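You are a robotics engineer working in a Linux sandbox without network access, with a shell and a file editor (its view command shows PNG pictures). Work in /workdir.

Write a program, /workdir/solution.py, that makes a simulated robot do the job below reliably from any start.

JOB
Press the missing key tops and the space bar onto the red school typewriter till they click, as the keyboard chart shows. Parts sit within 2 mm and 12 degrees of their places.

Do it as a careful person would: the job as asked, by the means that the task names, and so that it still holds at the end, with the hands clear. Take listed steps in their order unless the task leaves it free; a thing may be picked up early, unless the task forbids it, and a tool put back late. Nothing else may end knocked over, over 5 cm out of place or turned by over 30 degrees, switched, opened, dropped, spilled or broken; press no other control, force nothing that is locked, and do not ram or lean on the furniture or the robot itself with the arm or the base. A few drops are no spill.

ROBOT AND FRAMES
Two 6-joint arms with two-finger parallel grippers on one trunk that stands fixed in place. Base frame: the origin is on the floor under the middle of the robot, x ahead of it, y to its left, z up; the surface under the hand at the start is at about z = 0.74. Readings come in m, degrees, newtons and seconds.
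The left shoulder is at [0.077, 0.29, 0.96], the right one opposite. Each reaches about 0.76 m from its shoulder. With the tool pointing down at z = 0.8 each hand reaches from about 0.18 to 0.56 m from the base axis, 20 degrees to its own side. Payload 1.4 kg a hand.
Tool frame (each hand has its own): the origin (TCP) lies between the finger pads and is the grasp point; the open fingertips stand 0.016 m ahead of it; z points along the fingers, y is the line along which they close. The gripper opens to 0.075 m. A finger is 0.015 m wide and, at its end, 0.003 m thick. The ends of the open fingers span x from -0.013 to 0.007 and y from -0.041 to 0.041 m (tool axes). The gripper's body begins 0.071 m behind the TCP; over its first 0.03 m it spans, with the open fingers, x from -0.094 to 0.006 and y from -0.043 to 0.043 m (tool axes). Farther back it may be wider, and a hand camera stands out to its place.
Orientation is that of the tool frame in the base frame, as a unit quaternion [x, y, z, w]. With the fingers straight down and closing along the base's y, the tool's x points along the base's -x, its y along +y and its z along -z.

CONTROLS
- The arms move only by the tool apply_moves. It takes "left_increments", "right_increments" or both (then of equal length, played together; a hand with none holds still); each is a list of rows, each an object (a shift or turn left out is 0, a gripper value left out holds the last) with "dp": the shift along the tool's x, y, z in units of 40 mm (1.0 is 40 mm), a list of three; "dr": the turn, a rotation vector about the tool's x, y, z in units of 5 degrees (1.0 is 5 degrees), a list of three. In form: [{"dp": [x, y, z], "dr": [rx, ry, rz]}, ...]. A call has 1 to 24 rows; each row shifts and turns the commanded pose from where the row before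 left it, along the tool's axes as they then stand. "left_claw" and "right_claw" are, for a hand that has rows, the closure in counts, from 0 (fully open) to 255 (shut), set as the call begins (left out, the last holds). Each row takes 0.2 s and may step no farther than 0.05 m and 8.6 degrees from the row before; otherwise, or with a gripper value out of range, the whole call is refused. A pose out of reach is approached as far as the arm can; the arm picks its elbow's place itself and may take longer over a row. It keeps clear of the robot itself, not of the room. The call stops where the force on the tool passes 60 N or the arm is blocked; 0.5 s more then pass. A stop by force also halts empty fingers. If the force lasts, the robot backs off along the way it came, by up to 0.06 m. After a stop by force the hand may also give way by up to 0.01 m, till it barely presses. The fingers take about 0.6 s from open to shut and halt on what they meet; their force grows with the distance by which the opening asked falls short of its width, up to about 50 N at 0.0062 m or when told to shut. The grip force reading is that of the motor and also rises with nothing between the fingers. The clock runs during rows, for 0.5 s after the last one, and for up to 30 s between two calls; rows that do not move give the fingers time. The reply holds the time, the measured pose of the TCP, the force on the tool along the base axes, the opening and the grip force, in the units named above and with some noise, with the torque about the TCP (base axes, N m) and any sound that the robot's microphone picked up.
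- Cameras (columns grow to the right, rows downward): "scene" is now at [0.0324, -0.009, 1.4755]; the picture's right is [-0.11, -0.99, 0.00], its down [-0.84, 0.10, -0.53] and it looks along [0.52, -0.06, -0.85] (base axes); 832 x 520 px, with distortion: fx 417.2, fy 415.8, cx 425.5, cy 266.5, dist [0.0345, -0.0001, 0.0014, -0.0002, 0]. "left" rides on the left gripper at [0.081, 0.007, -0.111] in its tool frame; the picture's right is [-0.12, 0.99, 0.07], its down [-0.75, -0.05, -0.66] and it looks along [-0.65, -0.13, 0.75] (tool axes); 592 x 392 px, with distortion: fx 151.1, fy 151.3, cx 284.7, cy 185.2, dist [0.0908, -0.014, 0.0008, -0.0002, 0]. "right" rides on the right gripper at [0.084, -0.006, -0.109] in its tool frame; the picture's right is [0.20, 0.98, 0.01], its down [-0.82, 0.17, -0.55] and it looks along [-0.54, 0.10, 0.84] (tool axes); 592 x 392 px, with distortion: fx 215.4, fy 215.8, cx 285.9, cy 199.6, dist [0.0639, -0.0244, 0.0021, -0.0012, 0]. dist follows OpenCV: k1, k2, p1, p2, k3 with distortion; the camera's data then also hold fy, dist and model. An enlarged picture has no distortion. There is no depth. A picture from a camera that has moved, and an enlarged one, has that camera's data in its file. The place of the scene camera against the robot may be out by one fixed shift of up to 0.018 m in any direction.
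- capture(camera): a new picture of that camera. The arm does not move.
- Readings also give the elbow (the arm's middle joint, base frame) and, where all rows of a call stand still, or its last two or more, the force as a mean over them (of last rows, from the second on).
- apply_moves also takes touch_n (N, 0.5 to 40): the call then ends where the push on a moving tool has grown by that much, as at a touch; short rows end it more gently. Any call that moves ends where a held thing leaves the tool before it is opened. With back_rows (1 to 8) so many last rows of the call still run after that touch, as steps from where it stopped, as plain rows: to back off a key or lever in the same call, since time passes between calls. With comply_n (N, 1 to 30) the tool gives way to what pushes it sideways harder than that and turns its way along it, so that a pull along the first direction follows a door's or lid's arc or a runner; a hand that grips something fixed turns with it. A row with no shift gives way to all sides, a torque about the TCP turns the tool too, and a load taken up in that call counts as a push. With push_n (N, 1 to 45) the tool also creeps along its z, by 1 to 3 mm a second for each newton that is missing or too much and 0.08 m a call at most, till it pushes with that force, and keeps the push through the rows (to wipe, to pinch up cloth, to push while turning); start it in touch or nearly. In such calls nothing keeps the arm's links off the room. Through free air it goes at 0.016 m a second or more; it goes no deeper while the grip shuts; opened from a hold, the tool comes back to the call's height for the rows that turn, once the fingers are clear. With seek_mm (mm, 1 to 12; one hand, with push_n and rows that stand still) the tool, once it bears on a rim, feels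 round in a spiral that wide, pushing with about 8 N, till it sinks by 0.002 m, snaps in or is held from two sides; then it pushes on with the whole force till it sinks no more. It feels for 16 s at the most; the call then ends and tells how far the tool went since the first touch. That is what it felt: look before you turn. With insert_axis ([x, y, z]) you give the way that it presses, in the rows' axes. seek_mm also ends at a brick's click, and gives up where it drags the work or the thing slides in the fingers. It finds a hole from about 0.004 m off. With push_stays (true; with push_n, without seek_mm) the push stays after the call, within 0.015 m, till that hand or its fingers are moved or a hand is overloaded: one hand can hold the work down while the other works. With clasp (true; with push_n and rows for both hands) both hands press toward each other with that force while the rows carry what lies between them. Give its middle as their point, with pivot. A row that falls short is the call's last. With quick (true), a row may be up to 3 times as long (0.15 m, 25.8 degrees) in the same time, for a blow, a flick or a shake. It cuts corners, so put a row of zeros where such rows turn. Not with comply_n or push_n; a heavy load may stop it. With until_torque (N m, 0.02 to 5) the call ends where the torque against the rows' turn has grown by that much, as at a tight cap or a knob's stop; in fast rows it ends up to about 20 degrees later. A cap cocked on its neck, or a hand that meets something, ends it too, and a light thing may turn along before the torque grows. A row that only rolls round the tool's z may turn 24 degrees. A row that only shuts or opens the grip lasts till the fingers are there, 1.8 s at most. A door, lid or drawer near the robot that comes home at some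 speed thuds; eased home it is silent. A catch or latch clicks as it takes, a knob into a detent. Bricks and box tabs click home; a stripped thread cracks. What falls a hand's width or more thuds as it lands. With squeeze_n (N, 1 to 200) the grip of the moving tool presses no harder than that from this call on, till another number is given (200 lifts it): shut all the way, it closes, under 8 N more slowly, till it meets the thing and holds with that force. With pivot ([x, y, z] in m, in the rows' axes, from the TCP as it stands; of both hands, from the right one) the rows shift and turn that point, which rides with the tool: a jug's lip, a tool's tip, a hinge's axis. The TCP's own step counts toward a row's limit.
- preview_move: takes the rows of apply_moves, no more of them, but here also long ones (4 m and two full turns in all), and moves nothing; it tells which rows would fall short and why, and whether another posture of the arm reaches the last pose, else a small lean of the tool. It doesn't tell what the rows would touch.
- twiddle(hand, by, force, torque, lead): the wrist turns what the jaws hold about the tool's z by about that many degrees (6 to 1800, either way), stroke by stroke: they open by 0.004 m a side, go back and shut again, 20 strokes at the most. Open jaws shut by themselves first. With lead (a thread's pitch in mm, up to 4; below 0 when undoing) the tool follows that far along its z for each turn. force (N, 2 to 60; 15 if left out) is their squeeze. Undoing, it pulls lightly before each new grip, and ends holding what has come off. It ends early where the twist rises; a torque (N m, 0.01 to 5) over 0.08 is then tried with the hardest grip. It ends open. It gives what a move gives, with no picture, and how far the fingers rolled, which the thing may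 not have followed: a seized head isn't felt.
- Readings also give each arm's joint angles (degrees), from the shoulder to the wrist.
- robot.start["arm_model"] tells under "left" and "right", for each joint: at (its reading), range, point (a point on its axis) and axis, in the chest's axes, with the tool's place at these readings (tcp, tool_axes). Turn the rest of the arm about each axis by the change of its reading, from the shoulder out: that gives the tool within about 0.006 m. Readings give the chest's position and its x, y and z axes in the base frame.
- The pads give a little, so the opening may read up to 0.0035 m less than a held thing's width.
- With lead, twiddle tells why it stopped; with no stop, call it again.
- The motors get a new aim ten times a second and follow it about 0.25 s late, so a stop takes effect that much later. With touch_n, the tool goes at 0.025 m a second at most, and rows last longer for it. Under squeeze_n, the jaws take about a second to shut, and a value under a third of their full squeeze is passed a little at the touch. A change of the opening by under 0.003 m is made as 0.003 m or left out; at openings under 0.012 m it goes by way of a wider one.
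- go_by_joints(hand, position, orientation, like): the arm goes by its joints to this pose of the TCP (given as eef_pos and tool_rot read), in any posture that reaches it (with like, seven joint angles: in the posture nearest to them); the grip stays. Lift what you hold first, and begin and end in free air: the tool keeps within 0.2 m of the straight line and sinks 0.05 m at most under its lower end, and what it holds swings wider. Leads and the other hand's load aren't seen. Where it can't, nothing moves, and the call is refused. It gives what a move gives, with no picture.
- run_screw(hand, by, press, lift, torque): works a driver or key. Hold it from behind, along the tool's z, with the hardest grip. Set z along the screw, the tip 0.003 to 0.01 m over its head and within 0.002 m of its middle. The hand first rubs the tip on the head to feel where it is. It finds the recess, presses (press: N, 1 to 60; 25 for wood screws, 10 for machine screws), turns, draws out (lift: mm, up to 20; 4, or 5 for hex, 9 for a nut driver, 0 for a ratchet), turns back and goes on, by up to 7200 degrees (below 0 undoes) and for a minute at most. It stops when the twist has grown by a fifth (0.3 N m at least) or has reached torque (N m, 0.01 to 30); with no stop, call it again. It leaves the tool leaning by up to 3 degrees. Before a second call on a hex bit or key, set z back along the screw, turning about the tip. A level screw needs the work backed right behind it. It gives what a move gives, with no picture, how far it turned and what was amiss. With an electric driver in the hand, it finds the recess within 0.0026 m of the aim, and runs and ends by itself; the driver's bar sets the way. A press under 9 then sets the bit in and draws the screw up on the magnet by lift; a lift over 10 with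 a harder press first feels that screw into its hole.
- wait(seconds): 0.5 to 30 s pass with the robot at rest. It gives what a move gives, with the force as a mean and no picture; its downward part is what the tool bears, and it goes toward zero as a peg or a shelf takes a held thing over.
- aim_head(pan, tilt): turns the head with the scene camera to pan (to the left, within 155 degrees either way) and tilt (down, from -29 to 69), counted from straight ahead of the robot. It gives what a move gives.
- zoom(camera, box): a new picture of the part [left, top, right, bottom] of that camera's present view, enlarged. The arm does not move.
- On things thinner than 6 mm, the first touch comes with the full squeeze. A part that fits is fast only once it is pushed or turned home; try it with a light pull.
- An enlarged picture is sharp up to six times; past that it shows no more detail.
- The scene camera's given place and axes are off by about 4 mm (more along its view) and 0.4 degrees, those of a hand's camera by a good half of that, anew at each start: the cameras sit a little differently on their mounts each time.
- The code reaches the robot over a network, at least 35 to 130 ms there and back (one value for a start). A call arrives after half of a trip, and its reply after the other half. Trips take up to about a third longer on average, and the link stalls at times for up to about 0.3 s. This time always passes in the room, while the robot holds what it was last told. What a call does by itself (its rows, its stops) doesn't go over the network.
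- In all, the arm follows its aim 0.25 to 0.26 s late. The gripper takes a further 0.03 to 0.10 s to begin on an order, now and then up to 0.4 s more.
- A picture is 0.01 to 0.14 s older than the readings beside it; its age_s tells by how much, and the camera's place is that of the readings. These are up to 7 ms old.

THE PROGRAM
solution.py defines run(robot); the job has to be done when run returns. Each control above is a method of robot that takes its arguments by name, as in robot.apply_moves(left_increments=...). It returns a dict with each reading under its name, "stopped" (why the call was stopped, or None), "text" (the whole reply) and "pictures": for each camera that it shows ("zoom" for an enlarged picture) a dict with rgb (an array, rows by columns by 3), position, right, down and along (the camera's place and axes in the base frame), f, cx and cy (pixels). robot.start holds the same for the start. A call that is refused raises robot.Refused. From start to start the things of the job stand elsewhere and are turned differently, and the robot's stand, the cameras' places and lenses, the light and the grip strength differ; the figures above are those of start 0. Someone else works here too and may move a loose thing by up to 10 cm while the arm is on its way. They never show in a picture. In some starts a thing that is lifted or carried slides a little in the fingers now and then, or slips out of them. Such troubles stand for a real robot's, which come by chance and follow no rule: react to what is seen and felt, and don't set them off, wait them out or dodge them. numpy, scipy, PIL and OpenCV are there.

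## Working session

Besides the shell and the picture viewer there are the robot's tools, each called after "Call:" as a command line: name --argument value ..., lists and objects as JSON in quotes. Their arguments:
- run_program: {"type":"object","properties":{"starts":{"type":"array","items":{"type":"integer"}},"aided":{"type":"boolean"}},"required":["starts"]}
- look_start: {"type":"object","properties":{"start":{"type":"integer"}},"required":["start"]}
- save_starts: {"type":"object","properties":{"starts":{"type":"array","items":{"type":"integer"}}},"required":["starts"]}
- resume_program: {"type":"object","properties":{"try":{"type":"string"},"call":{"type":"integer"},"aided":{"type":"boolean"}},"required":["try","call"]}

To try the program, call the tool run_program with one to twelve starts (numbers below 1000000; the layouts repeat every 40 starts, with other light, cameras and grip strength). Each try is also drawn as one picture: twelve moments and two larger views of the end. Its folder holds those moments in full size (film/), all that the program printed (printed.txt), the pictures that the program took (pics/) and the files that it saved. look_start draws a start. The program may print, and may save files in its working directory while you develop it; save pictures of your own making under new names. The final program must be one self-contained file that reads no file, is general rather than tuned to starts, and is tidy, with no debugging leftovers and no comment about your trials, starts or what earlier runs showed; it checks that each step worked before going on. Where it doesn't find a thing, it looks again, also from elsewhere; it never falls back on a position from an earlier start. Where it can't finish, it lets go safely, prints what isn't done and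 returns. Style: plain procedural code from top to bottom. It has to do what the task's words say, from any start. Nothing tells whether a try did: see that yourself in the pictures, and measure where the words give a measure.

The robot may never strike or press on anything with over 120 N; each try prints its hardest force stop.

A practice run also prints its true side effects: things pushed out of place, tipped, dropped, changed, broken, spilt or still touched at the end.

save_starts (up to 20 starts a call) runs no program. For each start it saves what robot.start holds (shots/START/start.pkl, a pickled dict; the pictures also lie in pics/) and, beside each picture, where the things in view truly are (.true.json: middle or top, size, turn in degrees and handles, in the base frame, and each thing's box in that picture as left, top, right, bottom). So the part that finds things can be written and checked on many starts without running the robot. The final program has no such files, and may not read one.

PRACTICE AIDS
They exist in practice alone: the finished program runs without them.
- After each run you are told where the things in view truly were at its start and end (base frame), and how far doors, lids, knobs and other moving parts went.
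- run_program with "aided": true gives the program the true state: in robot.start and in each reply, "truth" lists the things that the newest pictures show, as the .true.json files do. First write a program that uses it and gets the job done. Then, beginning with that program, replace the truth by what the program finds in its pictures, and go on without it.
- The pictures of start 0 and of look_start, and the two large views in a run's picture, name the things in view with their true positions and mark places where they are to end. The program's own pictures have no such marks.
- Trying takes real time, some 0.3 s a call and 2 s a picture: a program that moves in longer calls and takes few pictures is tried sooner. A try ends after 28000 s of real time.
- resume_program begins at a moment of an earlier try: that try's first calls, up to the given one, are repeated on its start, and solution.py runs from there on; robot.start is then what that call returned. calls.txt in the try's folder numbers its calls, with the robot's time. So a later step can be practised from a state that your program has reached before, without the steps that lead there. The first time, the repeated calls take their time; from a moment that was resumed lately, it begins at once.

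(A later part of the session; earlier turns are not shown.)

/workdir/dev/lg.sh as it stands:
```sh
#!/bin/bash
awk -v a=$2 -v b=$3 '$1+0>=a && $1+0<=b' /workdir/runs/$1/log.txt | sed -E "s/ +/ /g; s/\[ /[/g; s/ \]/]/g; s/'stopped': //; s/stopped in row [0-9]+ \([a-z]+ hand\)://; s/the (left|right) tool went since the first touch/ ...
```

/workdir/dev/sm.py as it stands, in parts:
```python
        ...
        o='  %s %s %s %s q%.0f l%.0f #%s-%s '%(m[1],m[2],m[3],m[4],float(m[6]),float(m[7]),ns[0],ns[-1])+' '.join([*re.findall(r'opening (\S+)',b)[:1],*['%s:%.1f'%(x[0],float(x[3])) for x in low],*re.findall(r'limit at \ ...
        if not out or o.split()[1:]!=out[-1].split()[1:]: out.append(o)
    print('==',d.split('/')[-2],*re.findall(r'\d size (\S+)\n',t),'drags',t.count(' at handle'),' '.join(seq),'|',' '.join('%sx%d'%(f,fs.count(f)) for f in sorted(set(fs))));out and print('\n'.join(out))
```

Call:
run_program --starts '[43,54,56,64,67,70,77,60,55,74,44,72]' --aided true

```text
start 43: the program ran to its end; ended at 1528 s after 1370 calls; force stops 0; side effects: none; picture: runs/027_start43/film.png
truly, at the start (base frame, m): red school typewriter middle [0.583, 0.052, 0.805], turned 175.0 degrees; space bar middle [0.459, -0.236, 0.753], turned 100.0 degrees; letter a key top middle [0.34, -0.256, 0.752], turned -80.0 degrees; letter s key top middle [0.417, 0.406, 0.752], turned -93.0 degrees; letter d key top middle [0.334, 0.365, 0.752], turned -93.0 degrees; letter f key top middle [0.387, -0.294, 0.752], turned -80.0 degrees; letter g key top middle [0.372, 0.317, 0.752], turned -93.0 degrees; letter h key top middle [0.348, -0.301, 0.752], turned -80.0 degrees; letter j key top middle [0.38, -0.249, 0.752], turned -80.0 degrees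; letter k key top middle [0.412, 0.315, 0.752], turned -93.0 degrees; letter l key top middle [0.377, 0.408, 0.752], turned -93.0 degrees; letter z key top middle [0.332, 0.319, 0.752], turned -93.0 degrees; letter x key top middle [0.419, -0.242, 0.752], turned -80.0 degrees; letter c key top middle [0.372, -0.204, 0.752], turned -80.0 degrees; letter v key top middle [0.337, 0.411, 0.752], turned -93.0 degrees; letter b key top middle [0.412, -0.197, 0.752], turned -80.0 degrees
truly, at the end (base frame, m): red school typewriter middle [0.475, 0.061, 0.805], turned -141.0 degrees; space bar middle [0.389, 0.144, 0.766], turned 39.0 degrees; letter a key top middle [0.477, 0.168, 0.777], turned -141.0 degrees; letter s key top middle [0.464, 0.157, 0.777], turned -141.0 degrees; letter d key top middle [0.45, 0.146, 0.777], turned -141.0 degrees; letter f key top middle [0.437, 0.135, 0.777], turned -143.0 degrees; letter g key top middle [0.423, 0.124, 0.777], turned -141.0 degrees; letter h key top middle [0.41, 0.113, 0.777], turned -141.0 degrees; letter j key top middle [0.396, 0.102, 0.777], turned -142.0 degrees; letter k key top middle [0.383, 0.091, 0.777], turned -141.0 degrees; letter l key top middle [0.369, 0.08, 0.777], turned -141.0 degrees; letter z key top middle [0.461, 0.178, 0.769], turned -141.0 degrees; letter x key top middle [0.448, 0.167, 0.769], turned -141.0 degrees; letter c key top middle [0.434, 0.156, 0.769], turned -141.0 degrees; letter v key top middle [0.42, 0.145, 0.769], turned -141.0 degrees; letter b key top middle [0.406, 0.134, 0.769], turned -141.0 degrees
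Not fitted: SHIFT (lost from sight)

start 54: the program ran to its end; ended at 1247 s after 1017 calls; force stops 0; side effects: none; picture: runs/027_start54/film.png
truly, at the start (base frame, m): red school typewriter middle [0.458, 0.034, 0.818], turned -180.0 degrees; space bar middle [0.481, -0.205, 0.764], turned -90.0 degrees; letter a key top middle [0.358, -0.205, 0.764], turned -90.0 degrees; letter s key top middle [0.51, 0.39, 0.764], turned -101.0 degrees; letter d key top middle [0.421, 0.359, 0.764], turned -101.0 degrees; letter f key top middle [0.399, -0.252, 0.764], turned -90.0 degrees; letter g key top middle [0.452, 0.305, 0.764], turned -101.0 degrees; letter h key top middle [0.358, -0.252, 0.764], turned -90.0 degrees; letter j key top middle [0.399, -0.205, 0.764], turned -90.0 degrees; letter k key top middle [0.492, 0.297, 0.764], turned -101.0 degrees; letter l key top middle [0.47, 0.398, 0.764], turned -101.0 degrees; letter z key top middle [0.411, 0.313, 0.764], turned -101.0 degrees; letter x key top middle [0.44, -0.205, 0.764], turned -90.0 degrees; letter c key top middle [0.399, -0.158, 0.764], turned -90.0 degrees; letter v key top middle [0.43, 0.406, 0.764], turned -101.0 degrees; letter b key top middle [0.44, -0.158, 0.764], turned -90.0 degrees
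truly, at the end (base frame, m): red school typewriter middle [0.458, 0.034, 0.818], turned -180.0 degrees; space bar middle [0.442, 0.156, 0.778], turned -179.0 degrees; letter a key top middle [0.529, 0.119, 0.789], turned 180.0 degrees; letter s key top middle [0.511, 0.119, 0.789], turned -180.0 degrees; letter d key top middle [0.493, 0.119, 0.789], turned -179.0 degrees; letter f key top middle [0.475, 0.119, 0.789], turned -179.0 degrees; letter g key top middle [0.457, 0.118, 0.789], turned -180.0 degrees; letter h key top middle [0.439, 0.118, 0.789], turned -179.0 degrees; letter j key top middle [0.421, 0.118, 0.789], turned -180.0 degrees; letter k key top middle [0.403, 0.118, 0.789], turned -179.0 degrees; letter l key top middle [0.385, 0.118, 0.789], turned -180.0 degrees; letter z key top middle [0.522, 0.137, 0.781], turned -179.0 degrees; letter x key top middle [0.504, 0.137, 0.781], turned -178.0 degrees; letter c key top middle [0.486, 0.137, 0.781], turned -180.0 degrees; letter v key top middle [0.468, 0.137, 0.781], turned -180.0 degrees; letter b key top middle [0.449, 0.137, 0.781], turned -180.0 degrees

start 56: the program ran to its end; ended at 899 s after 851 calls; force stops 0; side effects: none; picture: runs/027_start56/film.png
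truly, at the start (base frame, m): red school typewriter middle [0.69, 0.064, 0.814], turned -180.0 degrees; space bar middle [0.581, -0.265, 0.76], turned -94.0 degrees; letter a key top middle [0.458, -0.256, 0.76], turned -94.0 degrees; letter s key top middle [0.526, 0.384, 0.76], turned -100.0 degrees; letter d key top middle [0.437, 0.353, 0.76], turned -100.0 degrees; letter f key top middle [0.496, -0.305, 0.76], turned -94.0 degrees; letter g key top middle [0.47, 0.299, 0.76], turned -100.0 degrees; letter h key top middle [0.455, -0.302, 0.76], turned -94.0 degrees; letter j key top middle [0.499, -0.259, 0.76], turned -94.0 degrees; letter k key top middle [0.51, 0.292, 0.76], turned -100.0 degrees; letter l key top middle [0.486, 0.392, 0.76], turned -100.0 degrees; letter z key top middle [0.429, 0.306, 0.76], turned -100.0 degrees; letter x key top middle [0.54, -0.262, 0.76], turned -94.0 degrees; letter c key top middle [0.503, -0.212, 0.76], turned -94.0 degrees; letter v key top middle [0.445, 0.399, 0.76], turned -100.0 degrees; letter b key top middle [0.544, -0.215, 0.76], turned -94.0 degrees
truly, at the end (base frame, m): red school typewriter middle [0.562, -0.009, 0.814], turned -102.0 degrees; space bar middle [0.441, 0.002, 0.773], turned -102.0 degrees; letter a key top middle [0.495, 0.078, 0.785], turned -101.0 degrees; letter s key top middle [0.492, 0.061, 0.785], turned -102.0 degrees; letter d key top middle [0.488, 0.043, 0.785], turned -103.0 degrees; letter f key top middle [0.484, 0.026, 0.785], turned -102.0 degrees; letter g key top middle [0.48, 0.008, 0.785], turned -103.0 degrees; letter h key top middle [0.477, -0.009, 0.785], turned -103.0 degrees; letter j key top middle [0.473, -0.027, 0.785], turned -104.0 degrees; letter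 k key top middle [0.469, -0.044, 0.785], turned -103.0 degrees; letter l key top middle [0.465, -0.061, 0.785], turned -103.0 degrees; letter z key top middle [0.476, 0.076, 0.776], turned -102.0 degrees; letter x key top middle [0.473, 0.058, 0.776], turned -100.0 degrees; letter c key top middle [0.469, 0.041, 0.776], turned -102.0 degrees; letter v key top middle [0.465, 0.023, 0.776], turned -104.0 degrees; letter b key top middle [0.461, 0.005, 0.776], turned -101.0 degrees

start 64: the program ran to its end; ended at 1044 s after 955 calls; force stops 0; side effects: none; picture: runs/027_start64/film.png
truly, at the start (base frame, m): red school typewriter middle [0.648, 0.129, 0.814], turned -99.0 degrees; space bar middle [0.629, -0.203, 0.763], turned -80.0 degrees; letter a key top middle [0.514, -0.223, 0.763], turned -80.0 degrees; letter s key top middle [0.531, 0.432, 0.763], turned -63.0 degrees; letter d key top middle [0.481, 0.357, 0.763], turned -63.0 degrees; letter f key top middle [0.56, -0.261, 0.763], turned -80.0 degrees; letter g key top middle [0.536, 0.335, 0.763], turned -63.0 degrees; letter h key top middle [0.522, -0.267, 0.763], turned -80.0 degrees; letter j key top middle [0.553, -0.217, 0.763], turned -80.0 degrees; letter k key top middle [0.571, 0.352, 0.763], turned -63.0 degrees; letter l key top middle [0.496, 0.414, 0.763], turned -63.0 degrees; letter z key top middle [0.501, 0.317, 0.763], turned -63.0 degrees; letter x key top middle [0.591, -0.21, 0.763], turned -80.0 degrees; letter c key top middle [0.545, -0.173, 0.763], turned -80.0 degrees; letter v key top middle [0.461, 0.397, 0.763], turned -63.0 degrees; letter b key top middle [0.583, -0.166, 0.763], turned -80.0 degrees
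truly, at the end (base frame, m): red school typewriter middle [0.598, 0.074, 0.814], turned -75.0 degrees; space bar middle [0.491, 0.03, 0.776], turned -75.0 degrees; letter a key top middle [0.503, 0.118, 0.787], turned -74.0 degrees; letter s key top middle [0.508, 0.102, 0.787], turned -74.0 degrees; letter d key top middle [0.512, 0.085, 0.787], turned -76.0 degrees; letter f key top middle [0.517, 0.069, 0.787], turned -75.0 degrees; letter g key top middle [0.521, 0.053, 0.787], turned -74.0 degrees; letter h key top middle [0.526, 0.036, 0.787], turned -78.0 degrees; letter j key top middle [0.53, 0.02, 0.787], turned -75.0 degrees; letter k key top middle [0.535, 0.004, 0.787], turned -75.0 degrees; letter l key top middle [0.539, -0.013, 0.787], turned -75.0 degrees; letter x key top middle [0.493, 0.091, 0.778], turned -76.0 degrees; letter c key top middle [0.497, 0.074, 0.778], turned -75.0 degrees; letter v key top middle [0.502, 0.058, 0.778], turned -75.0 degrees; letter b key top middle [0.506, 0.041, 0.778], turned -74.0 degrees; letter n key top middle [0.511, 0.025, 0.778], turned -75.0 degrees

start 67: the program ran to its end; ended at 972 s after 911 calls; force stops 1, the hardest at 60 N; side effects: none; picture: runs/027_start67/film.png
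truly, at the start (base frame, m): red school typewriter middle [0.668, 0.001, 0.809], turned -179.0 degrees; space bar middle [0.574, -0.316, 0.756], turned 87.0 degrees; letter a key top middle [0.452, -0.31, 0.755], turned -93.0 degrees; letter s key top middle [0.536, 0.303, 0.755], turned -100.0 degrees; letter d key top middle [0.448, 0.271, 0.755], turned -100.0 degrees; letter f key top middle [0.49, -0.358, 0.755], turned -93.0 degrees; letter g key top middle [0.48, 0.218, 0.755], turned -100.0 degrees; letter h key top middle [0.449, -0.356, 0.755], turned -93.0 degrees; letter j key top middle [0.493, -0.312, 0.755], turned -93.0 degrees; letter k key top middle [0.52, 0.211, 0.755], turned -100.0 degrees; letter l key top middle [0.496, 0.31, 0.755], turned -100.0 degrees; letter z key top middle [0.44, 0.225, 0.755], turned -100.0 degrees; letter x key top middle [0.533, -0.314, 0.755], turned -93.0 degrees; letter c key top middle [0.495, -0.265, 0.755], turned -93.0 degrees; letter v key top middle [0.456, 0.317, 0.755], turned -100.0 degrees; letter b key top middle [0.536, -0.268, 0.755], turned -93.0 degrees
truly, at the end (base frame, m): red school typewriter middle [0.592, -0.006, 0.809], turned -147.0 degrees; space bar middle [0.514, 0.086, 0.769], turned 33.0 degrees; letter a key top middle [0.606, 0.102, 0.781], turned -145.0 degrees; letter s key top middle [0.591, 0.092, 0.781], turned -146.0 degrees; letter d key top middle [0.576, 0.082, 0.781], turned -147.0 degrees; letter f key top middle [0.561, 0.073, 0.781], turned -146.0 degrees; letter g key top middle [0.546, 0.063, 0.781], turned -147.0 degrees; letter h key top middle [0.532, 0.053, 0.781], turned -147.0 degrees; letter j key top middle [0.517, 0.043, 0.781], turned -147.0 degrees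; letter k key top middle [0.502, 0.034, 0.781], turned -147.0 degrees; letter l key top middle [0.487, 0.024, 0.781], turned -147.0 degrees; letter z key top middle [0.591, 0.114, 0.772], turned -149.0 degrees; letter x key top middle [0.576, 0.104, 0.772], turned -147.0 degrees; letter c key top middle [0.48, -0.245, 0.755], turned -94.0 degrees; letter v key top middle [0.545, 0.084, 0.772], turned -146.0 degrees; letter b key top middle [0.52, -0.248, 0.755], turned -94.0 degrees
Not fitted: M (it is out of reach)
Not fitted: B (it is out of reach)
Not fitted: C (it is out of reach)

start 70: the program ran to its end; ended at 1049 s after 860 calls; force stops 0; side effects: none; picture: runs/027_start70/film.png
truly, at the start (base frame, m): red school typewriter middle [0.637, 0.102, 0.821], turned -66.0 degrees; space bar middle [0.603, -0.268, 0.769], turned 76.0 degrees; letter a key top middle [0.486, -0.24, 0.768], turned -104.0 degrees; letter s key top middle [0.535, 0.41, 0.768], turned -95.0 degrees; letter d key top middle [0.451, 0.371, 0.768], turned -95.0 degrees; letter f key top middle [0.514, -0.294, 0.768], turned -104.0 degrees; letter g key top middle [0.487, 0.322, 0.768], turned -95.0 degrees; letter h key top middle [0.475, -0.285, 0.768], turned -104.0 degrees; letter j key top middle [0.525, -0.25, 0.768], turned -104.0 degrees; letter k key top middle [0.527, 0.318, 0.768], turned -95.0 degrees; letter l key top middle [0.495, 0.413, 0.768], turned -95.0 degrees; letter z key top middle [0.447, 0.325, 0.768], turned -95.0 degrees; letter x key top middle [0.564, -0.259, 0.768], turned -104.0 degrees; letter c key top middle [0.536, -0.205, 0.768], turned -104.0 degrees; letter v key top middle [0.455, 0.416, 0.768], turned -95.0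 degrees; letter b key top middle [0.575, -0.214, 0.768], turned -104.0 degrees
truly, at the end (base frame, m): red school typewriter middle [0.584, 0.098, 0.821], turned -72.0 degrees; space bar middle [0.477, 0.047, 0.782], turned 108.0 degrees; letter a key top middle [0.485, 0.138, 0.793], turned -72.0 degrees; letter s key top middle [0.491, 0.121, 0.793], turned -72.0 degrees; letter d key top middle [0.496, 0.105, 0.793], turned -72.0 degrees; letter f key top middle [0.501, 0.088, 0.793], turned -72.0 degrees; letter g key top middle [0.507, 0.072, 0.793], turned -72.0 degrees; letter h key top middle [0.512, 0.055, 0.793], turned -72.0 degrees; letter j key top middle [0.518, 0.039, 0.793], turned -72.0 degrees; letter k key top middle [0.523, 0.022, 0.793], turned -72.0 degrees; letter l key top middle [0.529, 0.005, 0.793], turned -74.0 degrees; letter z key top middle [0.47, 0.127, 0.785], turned -72.0 degrees; letter x key top middle [0.476, 0.11, 0.785], turned -72.0 degrees; letter c key top middle [0.481, 0.093, 0.785], turned -72.0 degrees; letter v key top middle [0.487, 0.076, 0.785], turned -71.0 degrees; letter b key top middle [0.492, 0.059, 0.785], turned -72.0 degrees

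start 77: the program ran to its end; ended at 1001 s after 956 calls; force stops 0; side effects: none; picture: runs/027_start77/film.png
truly, at the start (base frame, m): red school typewriter middle [0.653, -0.027, 0.809], turned 179.0 degrees; space bar middle [0.495, -0.315, 0.756], turned 88.0 degrees; letter a key top middle [0.373, -0.31, 0.755], turned -92.0 degrees; letter s key top middle [0.502, 0.298, 0.755], turned -107.0 degrees; letter d key top middle [0.41, 0.277, 0.755], turned -107.0 degrees; letter f key top middle [0.412, -0.358, 0.755], turned -92.0 degrees; letter g key top middle [0.435, 0.221, 0.755], turned -107.0 degrees; letter h key top middle [0.371, -0.356, 0.755], turned -92.0 degrees; letter j key top middle [0.414, -0.312, 0.755], turned -92.0 degrees; letter k key top middle [0.474, 0.209, 0.755], turned -107.0 degrees; letter l key top middle [0.463, 0.31, 0.755], turned -107.0 degrees; letter z key top middle [0.397, 0.233, 0.755], turned -107.0 degrees; letter x key top middle [0.454, -0.313, 0.755], turned -92.0 degrees; letter c key top middle [0.415, -0.265, 0.755], turned -92.0 degrees; letter v key top middle [0.424, 0.322, 0.755], turned -107.0 degrees; letter b key top middle [0.456, -0.267, 0.755], turned -92.0 degrees
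truly, at the end (base frame, m): red school typewriter middle [0.548, 0.007, 0.809], turned -142.0 degrees; space bar middle [0.462, 0.092, 0.769], turned 38.0 degrees; letter a key top middle [0.552, 0.115, 0.781], turned -142.0 degrees; letter s key top middle [0.538, 0.104, 0.781], turned -142.0 degrees; letter d key top middle [0.524, 0.093, 0.781], turned -142.0 degrees; letter f key top middle [0.51, 0.082, 0.781], turned -142.0 degrees; letter g key top middle [0.496, 0.071, 0.781], turned -142.0 degrees; letter h key top middle [0.482, 0.06, 0.781], turned -142.0 degrees; letter j key top middle [0.469, 0.049, 0.781], turned -142.0 degrees; letter k key top middle [0.455, 0.039, 0.781], turned -142.0 degrees; letter l key top middle [0.441, 0.028, 0.781], turned -142.0 degrees; letter z key top middle [0.536, 0.125, 0.772], turned -144.0 degrees; letter x key top middle [0.522, 0.114, 0.772], turned -142.0 degrees; letter c key top middle [0.508, 0.103, 0.772], turned -142.0 degrees; letter v key top middle [0.493, 0.092, 0.772], turned -142.0 degrees; letter b key top middle [0.479, 0.081, 0.772], turned -141.0 degrees

start 60: the program ran to its end; ended at 1935 s after 1702 calls; force stops 0; side effects: none; picture: runs/027_start60/film.png
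truly, at the start (base frame, m): red school typewriter middle [0.659, -0.094, 0.82], turned -95.0 degrees; space bar middle [0.58, -0.384, 0.766], turned 91.0 degrees; letter a key top middle [0.455, -0.385, 0.765], turned -89.0 degrees; letter s key top middle [0.599, 0.246, 0.765], turned -114.0 degrees; letter d key top middle [0.503, 0.235, 0.765], turned -114.0 degrees; letter f key top middle [0.497, -0.433, 0.765], turned -89.0 degrees; letter g key top middle [0.522, 0.175, 0.765], turned -114.0 degrees; letter h key top middle [0.455, -0.433, 0.765], turned -89.0 degrees; letter j key top middle [0.497, -0.385, 0.765], turned -89.0 degrees; letter k key top middle [0.561, 0.158, 0.765], turned -114.0 degrees; letter l key top middle [0.561, 0.262, 0.765], turned -114.0 degrees; letter z key top middle [0.484, 0.192, 0.765], turned -114.0 degrees; letter x key top middle [0.538, -0.385, 0.765], turned -89.0 degrees; letter c key top middle [0.496, -0.337, 0.765], turned -89.0 degrees; letter v key top middle [0.522, 0.279, 0.765], turned -114.0 degrees; letter b key top middle [0.538, -0.337, 0.765], turned -89.0 degrees
truly, at the end (base frame, m): red school typewriter middle [0.595, -0.071, 0.82], turned -98.0 degrees; space bar middle [0.471, -0.071, 0.78], turned -97.0 degrees; letter a key top middle [0.52, 0.011, 0.792], turned -96.0 degrees; letter d key top middle [0.503, 0.235, 0.765], turned -114.0 degrees; letter f key top middle [0.513, -0.043, 0.791], turned -97.0 degrees; letter g key top middle [0.522, 0.175, 0.765], turned -114.0 degrees; letter h key top middle [0.508, -0.079, 0.791], turned -98.0 degrees; letter j key top middle [0.506, -0.097, 0.791], turned -99.0 degrees; letter k key top middle [0.561, 0.158, 0.765], turned -114.0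 degrees; letter z key top middle [0.484, 0.192, 0.765], turned -114.0 degrees; letter x key top middle [0.498, -0.011, 0.782], turned -101.0 degrees; letter c key top middle [0.496, -0.029, 0.782], turned -98.0 degrees; letter b key top middle [0.491, -0.066, 0.782], turned -97.0 degrees; letter m key top middle [0.486, -0.103, 0.782], turned -97.0 degrees; shift key top middle [0.476, -0.176, 0.782], turned -98.0 degrees; key top rack middle [0.508, -0.386, 0.754], turned -89.0 degrees
Not fitted: space bar (the hand did not get there)
Not fitted: N (the fingers did not close on it)
Not fitted: V (the fingers did not close on it)
Not fitted: Z (the fingers did not close on it)
Not fitted: SHIFT (the fingers did not close on it)
Not fitted: L (the fingers did not close on it)
Not fitted: K (the fingers did not close on it)
Not fitted: G (the fingers did not close on it)
Not fitted: D (the fingers did not close on it)
Not fitted: S (the fingers did not close on it)
Not fitted: A (it does not sit on its stem)

start 55: the program ran to its end; ended at 1041 s after 923 calls; force stops 3, the hardest at 62 N; side effects: none; picture: runs/027_start55/film.png
truly, at the start (base frame, m): red school typewriter middle [0.628, -0.007, 0.821], turned -103.0 degrees; space bar middle [0.558, -0.317, 0.768], turned 69.0 degrees; letter a key top middle [0.445, -0.275, 0.768], turned -111.0 degrees; letter s key top middle [0.554, 0.344, 0.768], turned -90.0 degrees; letter d key top middle [0.474, 0.297, 0.768], turned -90.0 degrees; letter g key top middle [0.514, 0.251, 0.768], turned -90.0 degrees; letter j key top middle [0.483, -0.289, 0.768], turned -111.0 degrees; letter k key top middle [0.555, 0.252, 0.768], turned -90.0 degrees; letter l key top middle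 [0.514, 0.343, 0.768], turned -90.0 degrees; letter z key top middle [0.474, 0.251, 0.768], turned -90.0 degrees; letter x key top middle [0.521, -0.303, 0.768], turned -111.0 degrees; letter c key top middle [0.499, -0.246, 0.768], turned -111.0 degrees; letter v key top middle [0.473, 0.343, 0.768], turned -90.0 degrees; letter b key top middle [0.537, -0.26, 0.768], turned -111.0 degrees; letter n key top middle [0.554, 0.298, 0.768], turned -90.0 degrees; letter m key top middle [0.461, -0.232, 0.768], turned -111.0 degrees
truly, at the end (base frame, m): red school typewriter middle [0.525, 0.001, 0.821], turned -96.0 degrees; space bar middle [0.405, -0.001, 0.781], turned 84.0 degrees; letter a key top middle [0.45, 0.079, 0.793], turned -96.0 degrees; letter s key top middle [0.449, 0.062, 0.793], turned -94.0 degrees; letter d key top middle [0.447, 0.044, 0.793], turned -98.0 degrees; letter f key top middle [0.445, 0.027, 0.793], turned -96.0 degrees; letter g key top middle [0.443, 0.009, 0.793], turned -96.0 degrees; letter h key top middle [0.441, -0.008, 0.793], turned -98.0 degrees; letter j key top middle [0.439, -0.026, 0.793], turned -96.0 degrees; letter k key top middle [0.438, -0.043, 0.793], turned -96.0 degrees; letter l key top middle [0.436, -0.06, 0.793], turned -95.0 degrees; letter z key top middle [0.432, 0.075, 0.784], turned -95.0 degrees; letter x key top middle [0.43, 0.057, 0.784], turned -96.0 degrees; letter c key top middle [0.428, 0.04, 0.784], turned -97.0 degrees; letter v key top middle [0.426, 0.022, 0.784], turned -97.0 degrees; letter b key top middle [0.424, 0.004, 0.784], turned -97.0 degrees

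start 74: the program ran to its end; ended at 967 s after 783 calls; force stops 0; side effects: none; picture: runs/027_start74/film.png
truly, at the start (base frame, m): red school typewriter middle [0.513, 0.058, 0.811], turned -26.0 degrees; space bar middle [0.523, -0.253, 0.756], turned 84.0 degrees; letter a key top middle [0.398, -0.238, 0.756], turned -96.0 degrees; letter s key top middle [0.502, 0.394, 0.756], turned -86.0 degrees; letter d key top middle [0.422, 0.34, 0.756], turned -86.0 degrees; letter f key top middle [0.434, -0.29, 0.756], turned -96.0 degrees; letter g key top middle [0.468, 0.296, 0.756], turned -86.0 degrees; letter h key top middle [0.393, -0.286, 0.756], turned -96.0 degrees; letter j key top middle [0.44, -0.243, 0.756], turned -96.0 degrees; letter l key top middle [0.461, 0.391, 0.756], turned -86.0 degrees; letter z key top middle [0.426, 0.292, 0.756], turned -86.0 degrees; letter x key top middle [0.481, -0.248, 0.756], turned -96.0 degrees; letter c key top middle [0.445, -0.196, 0.756], turned -96.0 degrees; letter v key top middle [0.419, 0.388, 0.756], turned -86.0 degrees; letter b key top middle [0.487, -0.2, 0.756], turned -96.0 degrees; letter n key top middle [0.506, 0.346, 0.756], turned -86.0 degrees
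truly, at the end (base frame, m): red school typewriter middle [0.514, 0.058, 0.811], turned -26.0 degrees; space bar middle [0.474, -0.059, 0.771], turned -26.0 degrees; letter a key top middle [0.412, 0.013, 0.782], turned -26.0 degrees; letter s key top middle [0.429, 0.005, 0.782], turned -25.0 degrees; letter d key top middle [0.445, -0.003, 0.782], turned -26.0 degrees; letter f key top middle [0.461, -0.011, 0.782], turned -27.0 degrees; letter g key top middle [0.478, -0.018, 0.782], turned -26.0 degrees; letter h key top middle [0.494, -0.026, 0.782], turned -25.0 degrees; letter j key top middle [0.51, -0.034, 0.782], turned -26.0 degrees; letter k key top middle [0.527, -0.042, 0.782], turned -26.0 degrees; letter l key top middle [0.543, -0.05, 0.782], turned -25.0 degrees; letter z key top middle [0.41, -0.006, 0.773], turned -27.0 degrees; letter x key top middle [0.426, -0.014, 0.773], turned -26.0 degrees; letter c key top middle [0.443, -0.022, 0.773], turned -26.0 degrees; letter v key top middle [0.46, -0.03, 0.773], turned -26.0 degrees; letter b key top middle [0.476, -0.039, 0.773], turned -26.0 degrees
Not fitted: space bar (the hand did not get there)

start 44: the program ran to its end; ended at 983 s after 858 calls; force stops 0; side effects: none; picture: runs/027_start44/film.png
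truly, at the start (base frame, m): red school typewriter middle [0.527, -0.079, 0.805], turned -100.0 degrees; space bar middle [0.428, -0.373, 0.752], turned 98.0 degrees; letter a key top middle [0.309, -0.391, 0.752], turned -82.0 degrees; letter s key top middle [0.489, 0.208, 0.752], turned -107.0 degrees; letter d key top middle [0.398, 0.188, 0.752], turned -107.0 degrees; letter f key top middle [0.355, -0.431, 0.752], turned -82.0 degrees; letter g key top middle [0.423, 0.132, 0.752], turned -107.0 degrees; letter h key top middle [0.316, -0.437, 0.752], turned -82.0 degrees; letter j key top middle [0.349, -0.385, 0.752], turned -82.0 degrees; letter k key top middle [0.461, 0.12, 0.752], turned -107.0 degrees; letter l key top middle [0.45, 0.22, 0.752], turned -107.0 degrees; letter z key top middle [0.384, 0.144, 0.752], turned -107.0 degrees; letter x key top middle [0.388, -0.379, 0.752], turned -82.0 degrees; letter c key top middle [0.342, -0.34, 0.752], turned -82.0 degrees; letter v key top middle [0.412, 0.232, 0.752], turned -107.0 degrees; letter b key top middle [0.382, -0.334, 0.752], turned -82.0 degrees
truly, at the end (base frame, m): red school typewriter middle [0.528, -0.079, 0.805], turned -100.0 degrees; space bar middle [0.408, -0.072, 0.766], turned -100.0 degrees; letter a key top middle [0.459, 0.004, 0.777], turned -101.0 degrees; letter s key top middle [0.456, -0.013, 0.777], turned -100.0 degrees; letter d key top middle [0.453, -0.03, 0.777], turned -101.0 degrees; letter f key top middle [0.45, -0.048, 0.777], turned -101.0 degrees; letter g key top middle [0.447, -0.065, 0.777], turned -100.0 degrees; letter h key top middle [0.443, -0.082, 0.777], turned -99.0 degrees; letter j key top middle [0.44, -0.099, 0.777], turned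 -100.0 degrees; letter k key top middle [0.437, -0.117, 0.777], turned -100.0 degrees; letter l key top middle [0.434, -0.134, 0.777], turned -100.0 degrees; letter z key top middle [0.44, 0.001, 0.768], turned -101.0 degrees; letter x key top middle [0.437, -0.016, 0.768], turned -101.0 degrees; letter c key top middle [0.434, -0.034, 0.768], turned -96.0 degrees; letter v key top middle [0.431, -0.051, 0.768], turned -100.0 degrees; letter b key top middle [0.427, -0.069, 0.768], turned -101.0 degrees
Not fitted: space bar (the hand did not get there)

start 72: the program ran to its end; ended at 967 s after 924 calls; force stops 0; side effects: none; picture: runs/027_start72/film.png
truly, at the start (base frame, m): red school typewriter middle [0.62, -0.035, 0.818], turned -73.0 degrees; space bar middle [0.613, -0.329, 0.764], turned 90.0 degrees; letter a key top middle [0.49, -0.33, 0.764], turned -90.0 degrees; letter s key top middle [0.521, 0.262, 0.764], turned -98.0 degrees; letter d key top middle [0.433, 0.227, 0.764], turned -98.0 degrees; letter f key top middle [0.531, -0.377, 0.764], turned -90.0 degrees; letter g key top middle [0.467, 0.175, 0.764], turned -98.0 degrees; letter h key top middle [0.49, -0.377, 0.764], turned -90.0 degrees; letter j key top middle [0.531, -0.33, 0.764], turned -90.0 degrees; letter k key top middle [0.508, 0.169, 0.764], turned -98.0 degrees; letter l key top middle [0.48, 0.268, 0.764], turned -98.0 degrees; letter z key top middle [0.426, 0.18, 0.764], turned -98.0 degrees; letter x key top middle [0.572, -0.33, 0.764], turned -90.0 degrees; letter c key top middle [0.531, -0.283, 0.764], turned -90.0 degrees; letter v key top middle [0.439, 0.274, 0.764], turned -98.0 degrees; letter n key top middle [0.514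, 0.216, 0.764], turned -98.0 degrees
truly, at the end (base frame, m): red school typewriter middle [0.62, -0.035, 0.818], turned -73.0 degrees; space bar middle [0.508, -0.085, 0.778], turned 107.0 degrees; letter a key top middle [0.519, 0.008, 0.789], turned -73.0 degrees; letter s key top middle [0.524, -0.009, 0.789], turned -73.0 degrees; letter d key top middle [0.529, -0.026, 0.789], turned -74.0 degrees; letter f key top middle [0.534, -0.043, 0.789], turned -74.0 degrees; letter g key top middle [0.54, -0.06, 0.789], turned -73.0 degrees; letter h key top middle [0.545, -0.077, 0.789], turned -73.0 degrees; letter j key top middle [0.55, -0.095, 0.789], turned -73.0 degrees; letter k key top middle [0.555, -0.112, 0.789], turned -73.0 degrees; letter l key top middle [0.561, -0.129, 0.789], turned -73.0 degrees; letter z key top middle [0.503, -0.003, 0.781], turned -72.0 degrees; letter x key top middle [0.508, -0.02, 0.781], turned -73.0 degrees; letter c key top middle [0.514, -0.038, 0.781], turned -73.0 degrees; letter v key top middle [0.519, -0.055, 0.781], turned -74.0 degrees; letter b key top middle [0.524, -0.073, 0.781], turned -73.0 degrees
```

```bash
cd /workdir && python3 dev/sm.py '027_*' | cut -c1-200
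```

```text
== 027_start43 0.9322 drags 2 sp' SH' SH' SH' SH' SH' SH' SH' SH' SH' SH' M' N A' A B' V C' C X' X Z' SH L K J' H' G F' D S A | 30x1 8x17
  204.6 PART SHIFT r q90 l10 #77-96 0:2.1  lost from sight lost from sight i0.95/-0.03
  255.0 PART SHIFT r q90 l10 #97-116 0:2.1  lost from sight lost from sight i0.92/0.4
  297.9 PART SHIFT r q90 l10 #117-136 0:2.8  lost from sight lost from sight i0.91/0.12
  340.8 PART SHIFT r q90 l10 #137-155 0:1.2  lost from sight lost from sight i0.93/0.09
  382.4 PART SHIFT r q90 l10 #156-173 0:2.6  lost from sight lost from sight i0.93/-0.18
  423.0 PART SHIFT r q90 l10 #174-192 0:1.5  lost from sight lost from sight i0.94/-0.35
  464.4 PART SHIFT r q90 l10 #193-213 0:3.2 0:2.0  lost from sight lost from sight i0.93/0.01
  507.9 PART SHIFT r q90 l10 #214-234 0:2.4  lost from sight lost from sight i0.93/0.06
  552.2 PART SHIFT r q90 l10 #235-252 0:2.5  lost from sight lost from sight i0.93/-0.02
  592.6 PART SHIFT r q90 l10 #253-273 0:3.2 0:1.8  lost from sight lost from sight i0.92/0.04
  954.1 PART X r q90 l20 #401-417 0:2.5  i0.68/-0.4 i0.84/-0.49
  1332.3 PART F r q90 l30 #558-581 0:3.4 0:3.3 0:2.5  i0.87/-0.17
== 027_start44 0.9556 drags 0 sp' SH A' A M' N B V C X Z SH L K J H G F D S A | 20x4 51x1 8x13
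  91.8 PRESS space bar r q-90 l15 #?-?  the hand did not get there
== 027_start54 0.9984 drags 0 sp' SH' M' N F' F B' B V A' A C' C X' X Z SH L K J' H' G F D S A | 20x2 30x7 40x2 45x1 51x4 8x5
  691.7 PRESS X l q0 l24 #247-250  it did not click i0.97/1.39 i0.97/1.57
  714.2 PRESS X l q0 l24 #251-254  it did not click i0.96/1.59 i0.97/1.63
  979.9 PART H r q90 l35 #345-369 0:6.2 0:6.1 0:6.1 0:6.1 1.5:3.8 1.5:1.9  i0.9/0.03
== 027_start55 0.9459 drags 1 sp' SH M N B V C X Z SH L K J H G F D S A | 20x1 30x5 40x6 45x2 51x7
  361.2 PRESS V l q0 l24 #151-155  it did not click i0.97/1.52 i0.96/1.29
  384.4 PRESS V l q0 l24 #156-159 limit at 60 snap i0.96/1.29 i0.96/0.1
  481.9 PRESS X r q0 l24 #188-192 limit at 60 snap i0.99/1.55 i0.99/0.19
  899.2 PRESS D l q0 l24 #345-349 limit at 62  it did not click i0.96/1.34 i0.95/1.35
== 027_start56 0.9814 drags 3 sp' SH M N B V C X Z SH L K J H G F D S A | -x1 20x1 51x1 8x16
  804.6 PART S l q0 l28 #350-370 0:4.2 0:4.0 0:4.2 0:4.0 1.5:2.2  i0.97/0.06
== 027_start60 0.9547 drags 1 sp' SH M B C X J H F A | 20x2 40x3 48x1 8x2
  173.0 PRESS space bar r q-90 l15 #?-?  the hand did not get there
  366.7 PART N l q0 l32 #131-134 0.0  the fingers did not close on it i0.96/0.17
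  386.1 PART N l q0 l32 #135-140 0.0  the fingers did not close on it i0.96/0.17
  401.4 PART N l q0 l32 #141-144 0.0  the fingers did not close on it i0.96/0.19
  413.6 PART N l q0 l32 #145-148 0.0  the fingers did not close on it i0.96/0.2
  426.0 PART N l q0 l32 #149-152 0.0  the fingers did not close on it i0.96/0.13
  438.4 PART N l q0 l32 #153-158 0.0  the fingers did not close on it i0.96/0.14
  453.7 PART N l q0 l32 #159-162 0.0  the fingers did not close on it i0.95/0.18
  466.1 PART N l q0 l32 #163-167 0.0  the fingers did not close on it i0.96/0.14
  479.9 PART N l q0 l32 #168-172 0.0  the fingers did not close on it i0.96/0.18
  493.8 PART N l q0 l32 #173-175 0.0  the fingers did not close on it i0.96/0.18
  546.3 PART V l q0 l28 #194-198 0.0  the fingers did not close on it i0.97/-0.13
  566.4 PART V l q0 l28 #199-202 0.8  the fingers did not close on it i0.97/-0.1
  578.9 PART V l q0 l28 #203-206 0.0  the fingers did not close on it i0.97/-0.12
  591.1 PART V l q0 l28 #207-215 0.0  the fingers did not close on it i0.97/-0.1
  611.0 PART V l q0 l28 #216-218 0.0  the fingers did not close on it i0.97/-0.11
  621.9 PART V l q0 l28 #219-222 0.0  the fingers did not close on it i0.97/-0.1
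  634.2 PART V l q0 l28 #223-227 0.0  the fingers did not close on it i0.97/-0.13
  648.2 PART V l q0 l28 #228-231 0.0  the fingers did not close on it i0.97/-0.12
  660.7 PART V l q0 l28 #232-236 0.0  the fingers did not close on it i0.97/-0.12
  674.8 PART V l q0 l28 #237-244 0.0  the fingers did not close on it i0.97/-0.1
  770.0 PART Z l q0 l28 #277-280 0.0  the fingers did not close on it i0.95/-0.16
  789.5 PART Z l q0 l28 #281-286 0.0  the fingers did not close on it i0.95/-0.18
  804.9 PART Z l q0 l28 #287-290 0.0  the fingers did not close on it i0.95/-0.18
  817.5 PART Z l q0 l28 #291-294 0.0  the fingers did not close on it i0.95/-0.16
  829.8 PART Z l q0 l28 #295-299 0.4  the fingers did not close on it i0.95/-0.18
  844.1 PART Z l q0 l28 #300-303 0.0  the fingers did not close on it i0.95/-0.18
  856.4 PART Z l q0 l28 #304-309 0.0  the fingers did not close on it i0.95/-0.18
  871.9 PART Z l q0 l28 #310-314 0.0  the fingers did not close on it i0.95/-0.19
  885.9 PART Z l q0 l28 #315-317 0.0  the fingers did not close on it i0.95/-0.18
  896.9 PART Z l q0 l28 #318-323 0.0  the fingers did not close on it i0.96/-0.18
  912.3 PART SHIFT l q0 l28 #324-328 0.0  the fingers did not close on it i0.94/0.08
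  926.8 PART SHIFT l q0 l28 #329-334 0.0  the fingers did not close on it i0.93/0.06
  942.4 PART SHIFT l q0 l28 #335-339 0.0  the fingers did not close on it i0.93/0.06
  956.5 PART SHIFT l q0 l28 #340-343 0.0  the fingers did not close on it i0.93/0.06
  969.0 PART SHIFT l q0 l28 #344-348 0.0  the fingers did not close on it i0.94/0.06
  983.0 PART SHIFT l q0 l28 #349-353 0.0  the fingers did not close on it i0.93/0.08
  997.3 PART SHIFT l q0 l28 #354-358 0.0  the fingers did not close on it i0.94/0.07
  1011.2 PART SHIFT l q0 l28 #359-361 0.0  the fingers did not close on it i0.93/0.08
  1022.3 PART SHIFT l q0 l28 #362-365 0.0  the fingers did not close on it i0.94/0.07
  1034.9 PART SHIFT l q0 l28 #366-368 0.0  the fingers did not close on it i0.93/0.06
  1046.2 PART L l q0 l40 #369-372 0.0  the fingers did not close on it i0.97/0.07
  1059.2 PART L l q0 l40 #373-377 0.0  the fingers did not close on it i0.97/0.08
  1073.1 PART L l q0 l40 #378-384 0.0  the fingers did not close on it i0.97/0.06
  1090.2 PART L l q0 l40 #385-388 0.0  the fingers did not close on it i0.97/0.05
  1102.7 PART L l q0 l40 #389-395 0.0  the fingers did not close on it i0.97/0.06
  1119.5 PART L l q0 l40 #396-399 0.0  the fingers did not close on it i0.97/0.05
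  1131.9 PART L l q0 l40 #400-403 0.0  the fingers did not close on it i0.97/0.07
  1144.3 PART L l q0 l40 #404-407 0.0  the fingers did not close on it i0.97/0.06
  1156.7 PART L l q0 l40 #408-411 0.0  the fingers did not close on it i0.97/0.05
  1169.0 PART L l q0 l40 #412-416 0.0  the fingers did not close on it i0.97/0.06
  1182.9 PART K l q0 l40 #417-425 0.0  the fingers did not close on it i0.96/0.1
  1204.0 PART K l q0 l40 #426-429 0.0  the fingers did not close on it i0.96/0.08
  1216.4 PART K l q0 l40 #430-434 0.8  the fingers did not close on it i0.96/0.09
  1230.3 PART K l q0 l40 #435-440 0.0  the fingers did not close on it i0.96/0.11
  1245.5 PART K l q0 l40 #441-445 0.0  the fingers did not close on it i0.96/0.1
  1259.4 PART K l q0 l40 #446-449 0.0  the fingers did not close on it i0.96/0.08
  1271.7 PART K l q0 l40 #450-453 0.0  the fingers did not close on it i0.96/0.11
  1284.3 PART K l q0 l40 #454-458 0.0  the fingers did not close on it i0.97/0.1
  1298.1 PART K l q0 l40 #459-463 0.0  the fingers did not close on it i0.96/0.1
  1312.0 PART K l q0 l40 #464-467 0.0  the fingers did not close on it i0.97/0.1
  1408.1 PART G l q0 l32 #500-503 0.0  the fingers did not close on it i0.97/-0.07
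  1427.5 PART G l q0 l32 #504-507 0.0  the fingers did not close on it i0.98/-0.05
  1439.8 PART G l q0 l32 #508-513 0.0  the fingers did not close on it i0.97/-0.08
  1455.2 PART G l q0 l32 #514-517 0.0  the fingers did not close on it i0.96/-0.07
  1467.5 PART G l q0 l32 #518-524 0.0  the fingers did not close on it i0.97/-0.06
  1484.4 PART G l q0 l32 #525-529 0.0  the fingers did not close on it i0.97/-0.05
  1498.4 PART G l q0 l32 #530-533 0.0  the fingers did not close on it i0.97/-0.07
  1510.7 PART G l q0 l32 #534-537 0.0  the fingers did not close on it i0.97/-0.07
  1523.1 PART G l q0 l32 #538-540 0.4  the fingers did not close on it i0.97/-0.06
  1534.1 PART G l q0 l32 #541-544 0.0  the fingers did not close on it i0.97/-0.06
  1590.0 PART D l q0 l28 #564-566 0.0  the fingers did not close on it i0.97/-0.03
  1607.6 PART D l q0 l28 #567-570 0.0  the fingers did not close on it i0.97/-0.04
  1620.0 PART D l q0 l28 #571-575 0.0  the fingers did not close on it i0.97/-0.02
  1634.1 PART D l q0 l28 #576-583 0.0  the fingers did not close on it i0.97/-0.03
  1652.4 PART D l q0 l28 #584-589 0.0  the fingers did not close on it i0.96/-0.02
  1667.7 PART D l q0 l28 #590-593 0.0  the fingers did not close on it i0.97/-0.02
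  1680.0 PART D l q0 l28 #594-599 0.0  the fingers did not close on it i0.97/-0.03
  1695.4 PART D l q0 l28 #600-604 0.0  the fingers did not close on it i0.97/-0.03
  1709.3 PART D l q0 l28 #605-607 0.0  the fingers did not close on it i0.97/-0.03
  1720.5 PART D l q0 l28 #608-610 0.0  the fingers did not close on it i0.97/-0.02
  1731.3 PART S l q0 l28 #611-618 0.0  the fingers did not close on it i0.97/0.15
  1750.7 PART S l q0 l28 #619-623 0.0  the fingers did not close on it i0.96/0.1
  1764.8 PART S l q0 l28 #624-631 0.0  the fingers did not close on it i0.97/0.12
  1783.1 PART S l q0 l28 #632-636 0.0  the fingers did not close on it i0.97/0.11
  1796.9 PART S l q0 l28 #637-640 0.0  the fingers did not close on it i0.96/0.11
  1809.5 PART S l q0 l28 #641-645 0.4  the fingers did not close on it i0.97/0.12
  1823.5 PART S l q0 l28 #646-649 0.0  the fingers did not close on it i0.96/0.11
  1835.9 PART S l q0 l28 #650-653 0.0  the fingers did not close on it i0.96/0.12
  1848.0 PART S l q0 l28 #654-658 0.0  the fingers did not close on it i0.97/0.12
  1862.0 PART S l q0 l28 #659-666 0.0  the fingers did not close on it i0.97/0.11
  1913.0 PRESS A l q0 l24 #681-684  it does not sit on its stem i0.97/1.27
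== 027_start64 0.9196 drags 3 A sp' A SH M N B V C X Z SH L K J H G F D S A | 20x11 30x6 40x2
== 027_start67 0.9758 drags 2 A' sp' SH' N A V F' F X' X Z SH L K J' H' G F D S A | 20x12 30x2 51x1 8x1
  267.3 PART M r q90 l35 #?-?  it is out of reach
  334.9 PART B r q90 l35 #?-?  it is out of reach
  439.3 PART C r q90 l35 #?-?  it is out of reach
  446.1 PART X r q90 l30 #200-210 0:1.5  i0.65/0.11 i0.75/-0.06
  510.2 PRESS X l q0 l28 #226-229 limit at 60 snap i0.97/1.6 i0.98/0.18
  677.4 PART J r q90 l30 #302-317 0:1.3  i0.62/0.0 i0.65/-0.02 i0.71/-0.25
  737.0 PART H r q90 l35 #322-337 0:4.1 0:4.1 0:2.9  i0.69/-0.06 i0.75/0.13
== 027_start70 0.9759 drags 2 sp' SH M N B V C X Z SH L K J H G F D S A | 20x6 30x6 40x3 45x2 48x1 8x1
== 027_start72 0.9865 drags 2 A sp' A SH M N' B V C X Z SH L L K K J H G' F D S A | -x2 20x1 8x16
== 027_start74 0.9970 drags 0 sp' SH M N' B V' C X Z' SH' L' K' J H G' F D' S' A | 8x18
  76.5 PRESS space bar r q90 l15 #?-?  the hand did not get there
== 027_start77 0.9637 drags 1 sp' SH M' N A' A B' V C' X' Z SH L K J' H' G F' D S A | -x7 20x1 8x17
  141.4 PART SHIFT r q0 l24 #51-99 0:5.0 0:5.2 0:4.8 0:4.7 1.5:3.7 1.5:3.7 -1.5:6.4 -1.5:6.3 3:3.5 3:3.4 -3:7.2 -3:7.1 0:4.8 0:4.8 0:3.1  its socket did not find the stem i0.91/-0.31
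  378.2 PART B r q90 l25 #163-179 0:4.0 0:3.9 0:2.2  i0.88/0.35
  504.7 PART X r q90 l35 #215-231 0:5.0 0:5.0 0:2.4  i0.57/-0.17 i0.77/0.08
  824.8 PART F r q90 l30 #357-380 0:4.2 0:4.2 0:4.0 0:4.0 1.5:2.4  i0.74/-0.12
  955.6 PART A l q0 l28 #419-430 0:1.4 pop,snap i0.97/-0.05
```

```bash
cd /workdir && sed -i 's/if not out or o.split()\[1:\]!=out\[-1\].split()\[1:\]: out.append(o)/if len(out)<9 and (not out or o.split()[1:4]!=out[-1].split()[1:4]): out.append(o)/' dev/sm.py; dev/lg.sh 027_start44 88 97 230 | head -8; python3 - <<'E'
import re,glob
n=0
for f in sorted(glob.glob('/workdir/runs/027_*/log.txt')):
    for b in re.split(r'\n(?= *[\d.]+ (?:PRESS|PART))',open(f).read()):
        if re.search(r'pushed .* 51\n',b):
            b=re.sub(r' +',' ',b).replace('[ ','[').replace(' ]',']');L=b.split('\n')
            print(f[-10:-8],L[0].split()[0],*L[0].split()[2:4],re.search(r'touched (\[.*?\])',b)[1],*[('SNAP' if 'snap' in l else '%d,%d,%d'%tuple(map(float,re.search(r'\] \[(.*)\]',l)[1].split(',')))) for l in L if 'snap' in l or 'pushed' in l])
E
```

```text
 88.4 lower 0 [0.45 -0.38 1.01] [0.29 -0.19 0.03] [0.0, 0.8, 3.0] #45 (15, 15, 0, 0, 0.18) [-0.7, -0.7, -0.5]
 90.0 released [-0.9, -1.0, 1.8] 18.8
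 91.8 PRESS space bar right 35.0 -90.0 15.0 [8. -124.6] 9.07
44 790.5 G left [1.91 1.08 -0.04] -3,3,21 -6,4,30 -9,4,41 -12,7,44 -11,7,47 -12,7,54 SNAP
54 450.6 V left [-1.17 -1.79 -0.06] 0,3,21 -2,4,28 -3,6,39 -4,9,45 -5,9,50 -5,9,55 SNAP
54 691.7 X left [0.07 -2.49 -0.05] 0,3,20 -2,5,28 -2,7,40 -2,7,44 -3,7,50 -3,9,53
54 714.2 X left [0.25 -2.59 -0.02] 0,3,21 -2,5,27 -5,6,41 -4,7,44 -4,8,48 -4,9,53
54 814.3 SHIFT left [1.2 0.56 -0.49] -5,2,19 -7,3,29 -10,3,40 -10,3,45 -15,4,48 -12,4,52 SNAP
55 361.2 V left [0.54 -2.26 -0.72] -4,2,21 -7,4,30 -10,3,41 -11,5,46 -13,6,50 -15,6,54
55 384.4 V left [-1.48 -1.83 -0.54] -3,1,20 -6,3,29 -12,5,42 -12,6,46 -12,4,53 SNAP -5,1,17
55 433.2 C right [-2.39 -0.78 -0.09] -3,-1,19 -7,-1,29 -10,-3,40 -10,-3,45 -12,-5,48 -14,-5,52 SNAP
55 651.2 K left [-0.63 -1.81 -0.65] -3,2,20 -5,3,29 -9,5,41 -10,4,45 -12,5,49 SNAP -13,7,49
55 752.0 H right [-2.19 -0.06 0.34] -4,0,21 -6,-2,29 -10,-3,39 -12,-3,46 -12,-3,49 -13,-2,55 SNAP
55 852.8 F right [-0.92 0.45 0.92] -4,-3,20 -6,-3,30 -9,-2,40 -12,-4,44 -13,-4,47 -12,-3,55 SNAP
55 899.2 D left [1.21 -2.24 -0.48] -3,0,19 -6,3,29 -12,5,40 -12,3,45 -13,3,51 -3,1,18
56 673.3 H right [-2.06 0.8 -0.11] -6,-2,19 -6,-1,29 -8,-2,41 -12,-3,43 -13,-3,48 -14,-3,51 SNAP
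67 510.2 X left [-1.22 -1.4 0.5] -4,1,2 -7,5,29 -10,9,41 -15,11,46 -12,11,52 -13,12,55 SNAP
```

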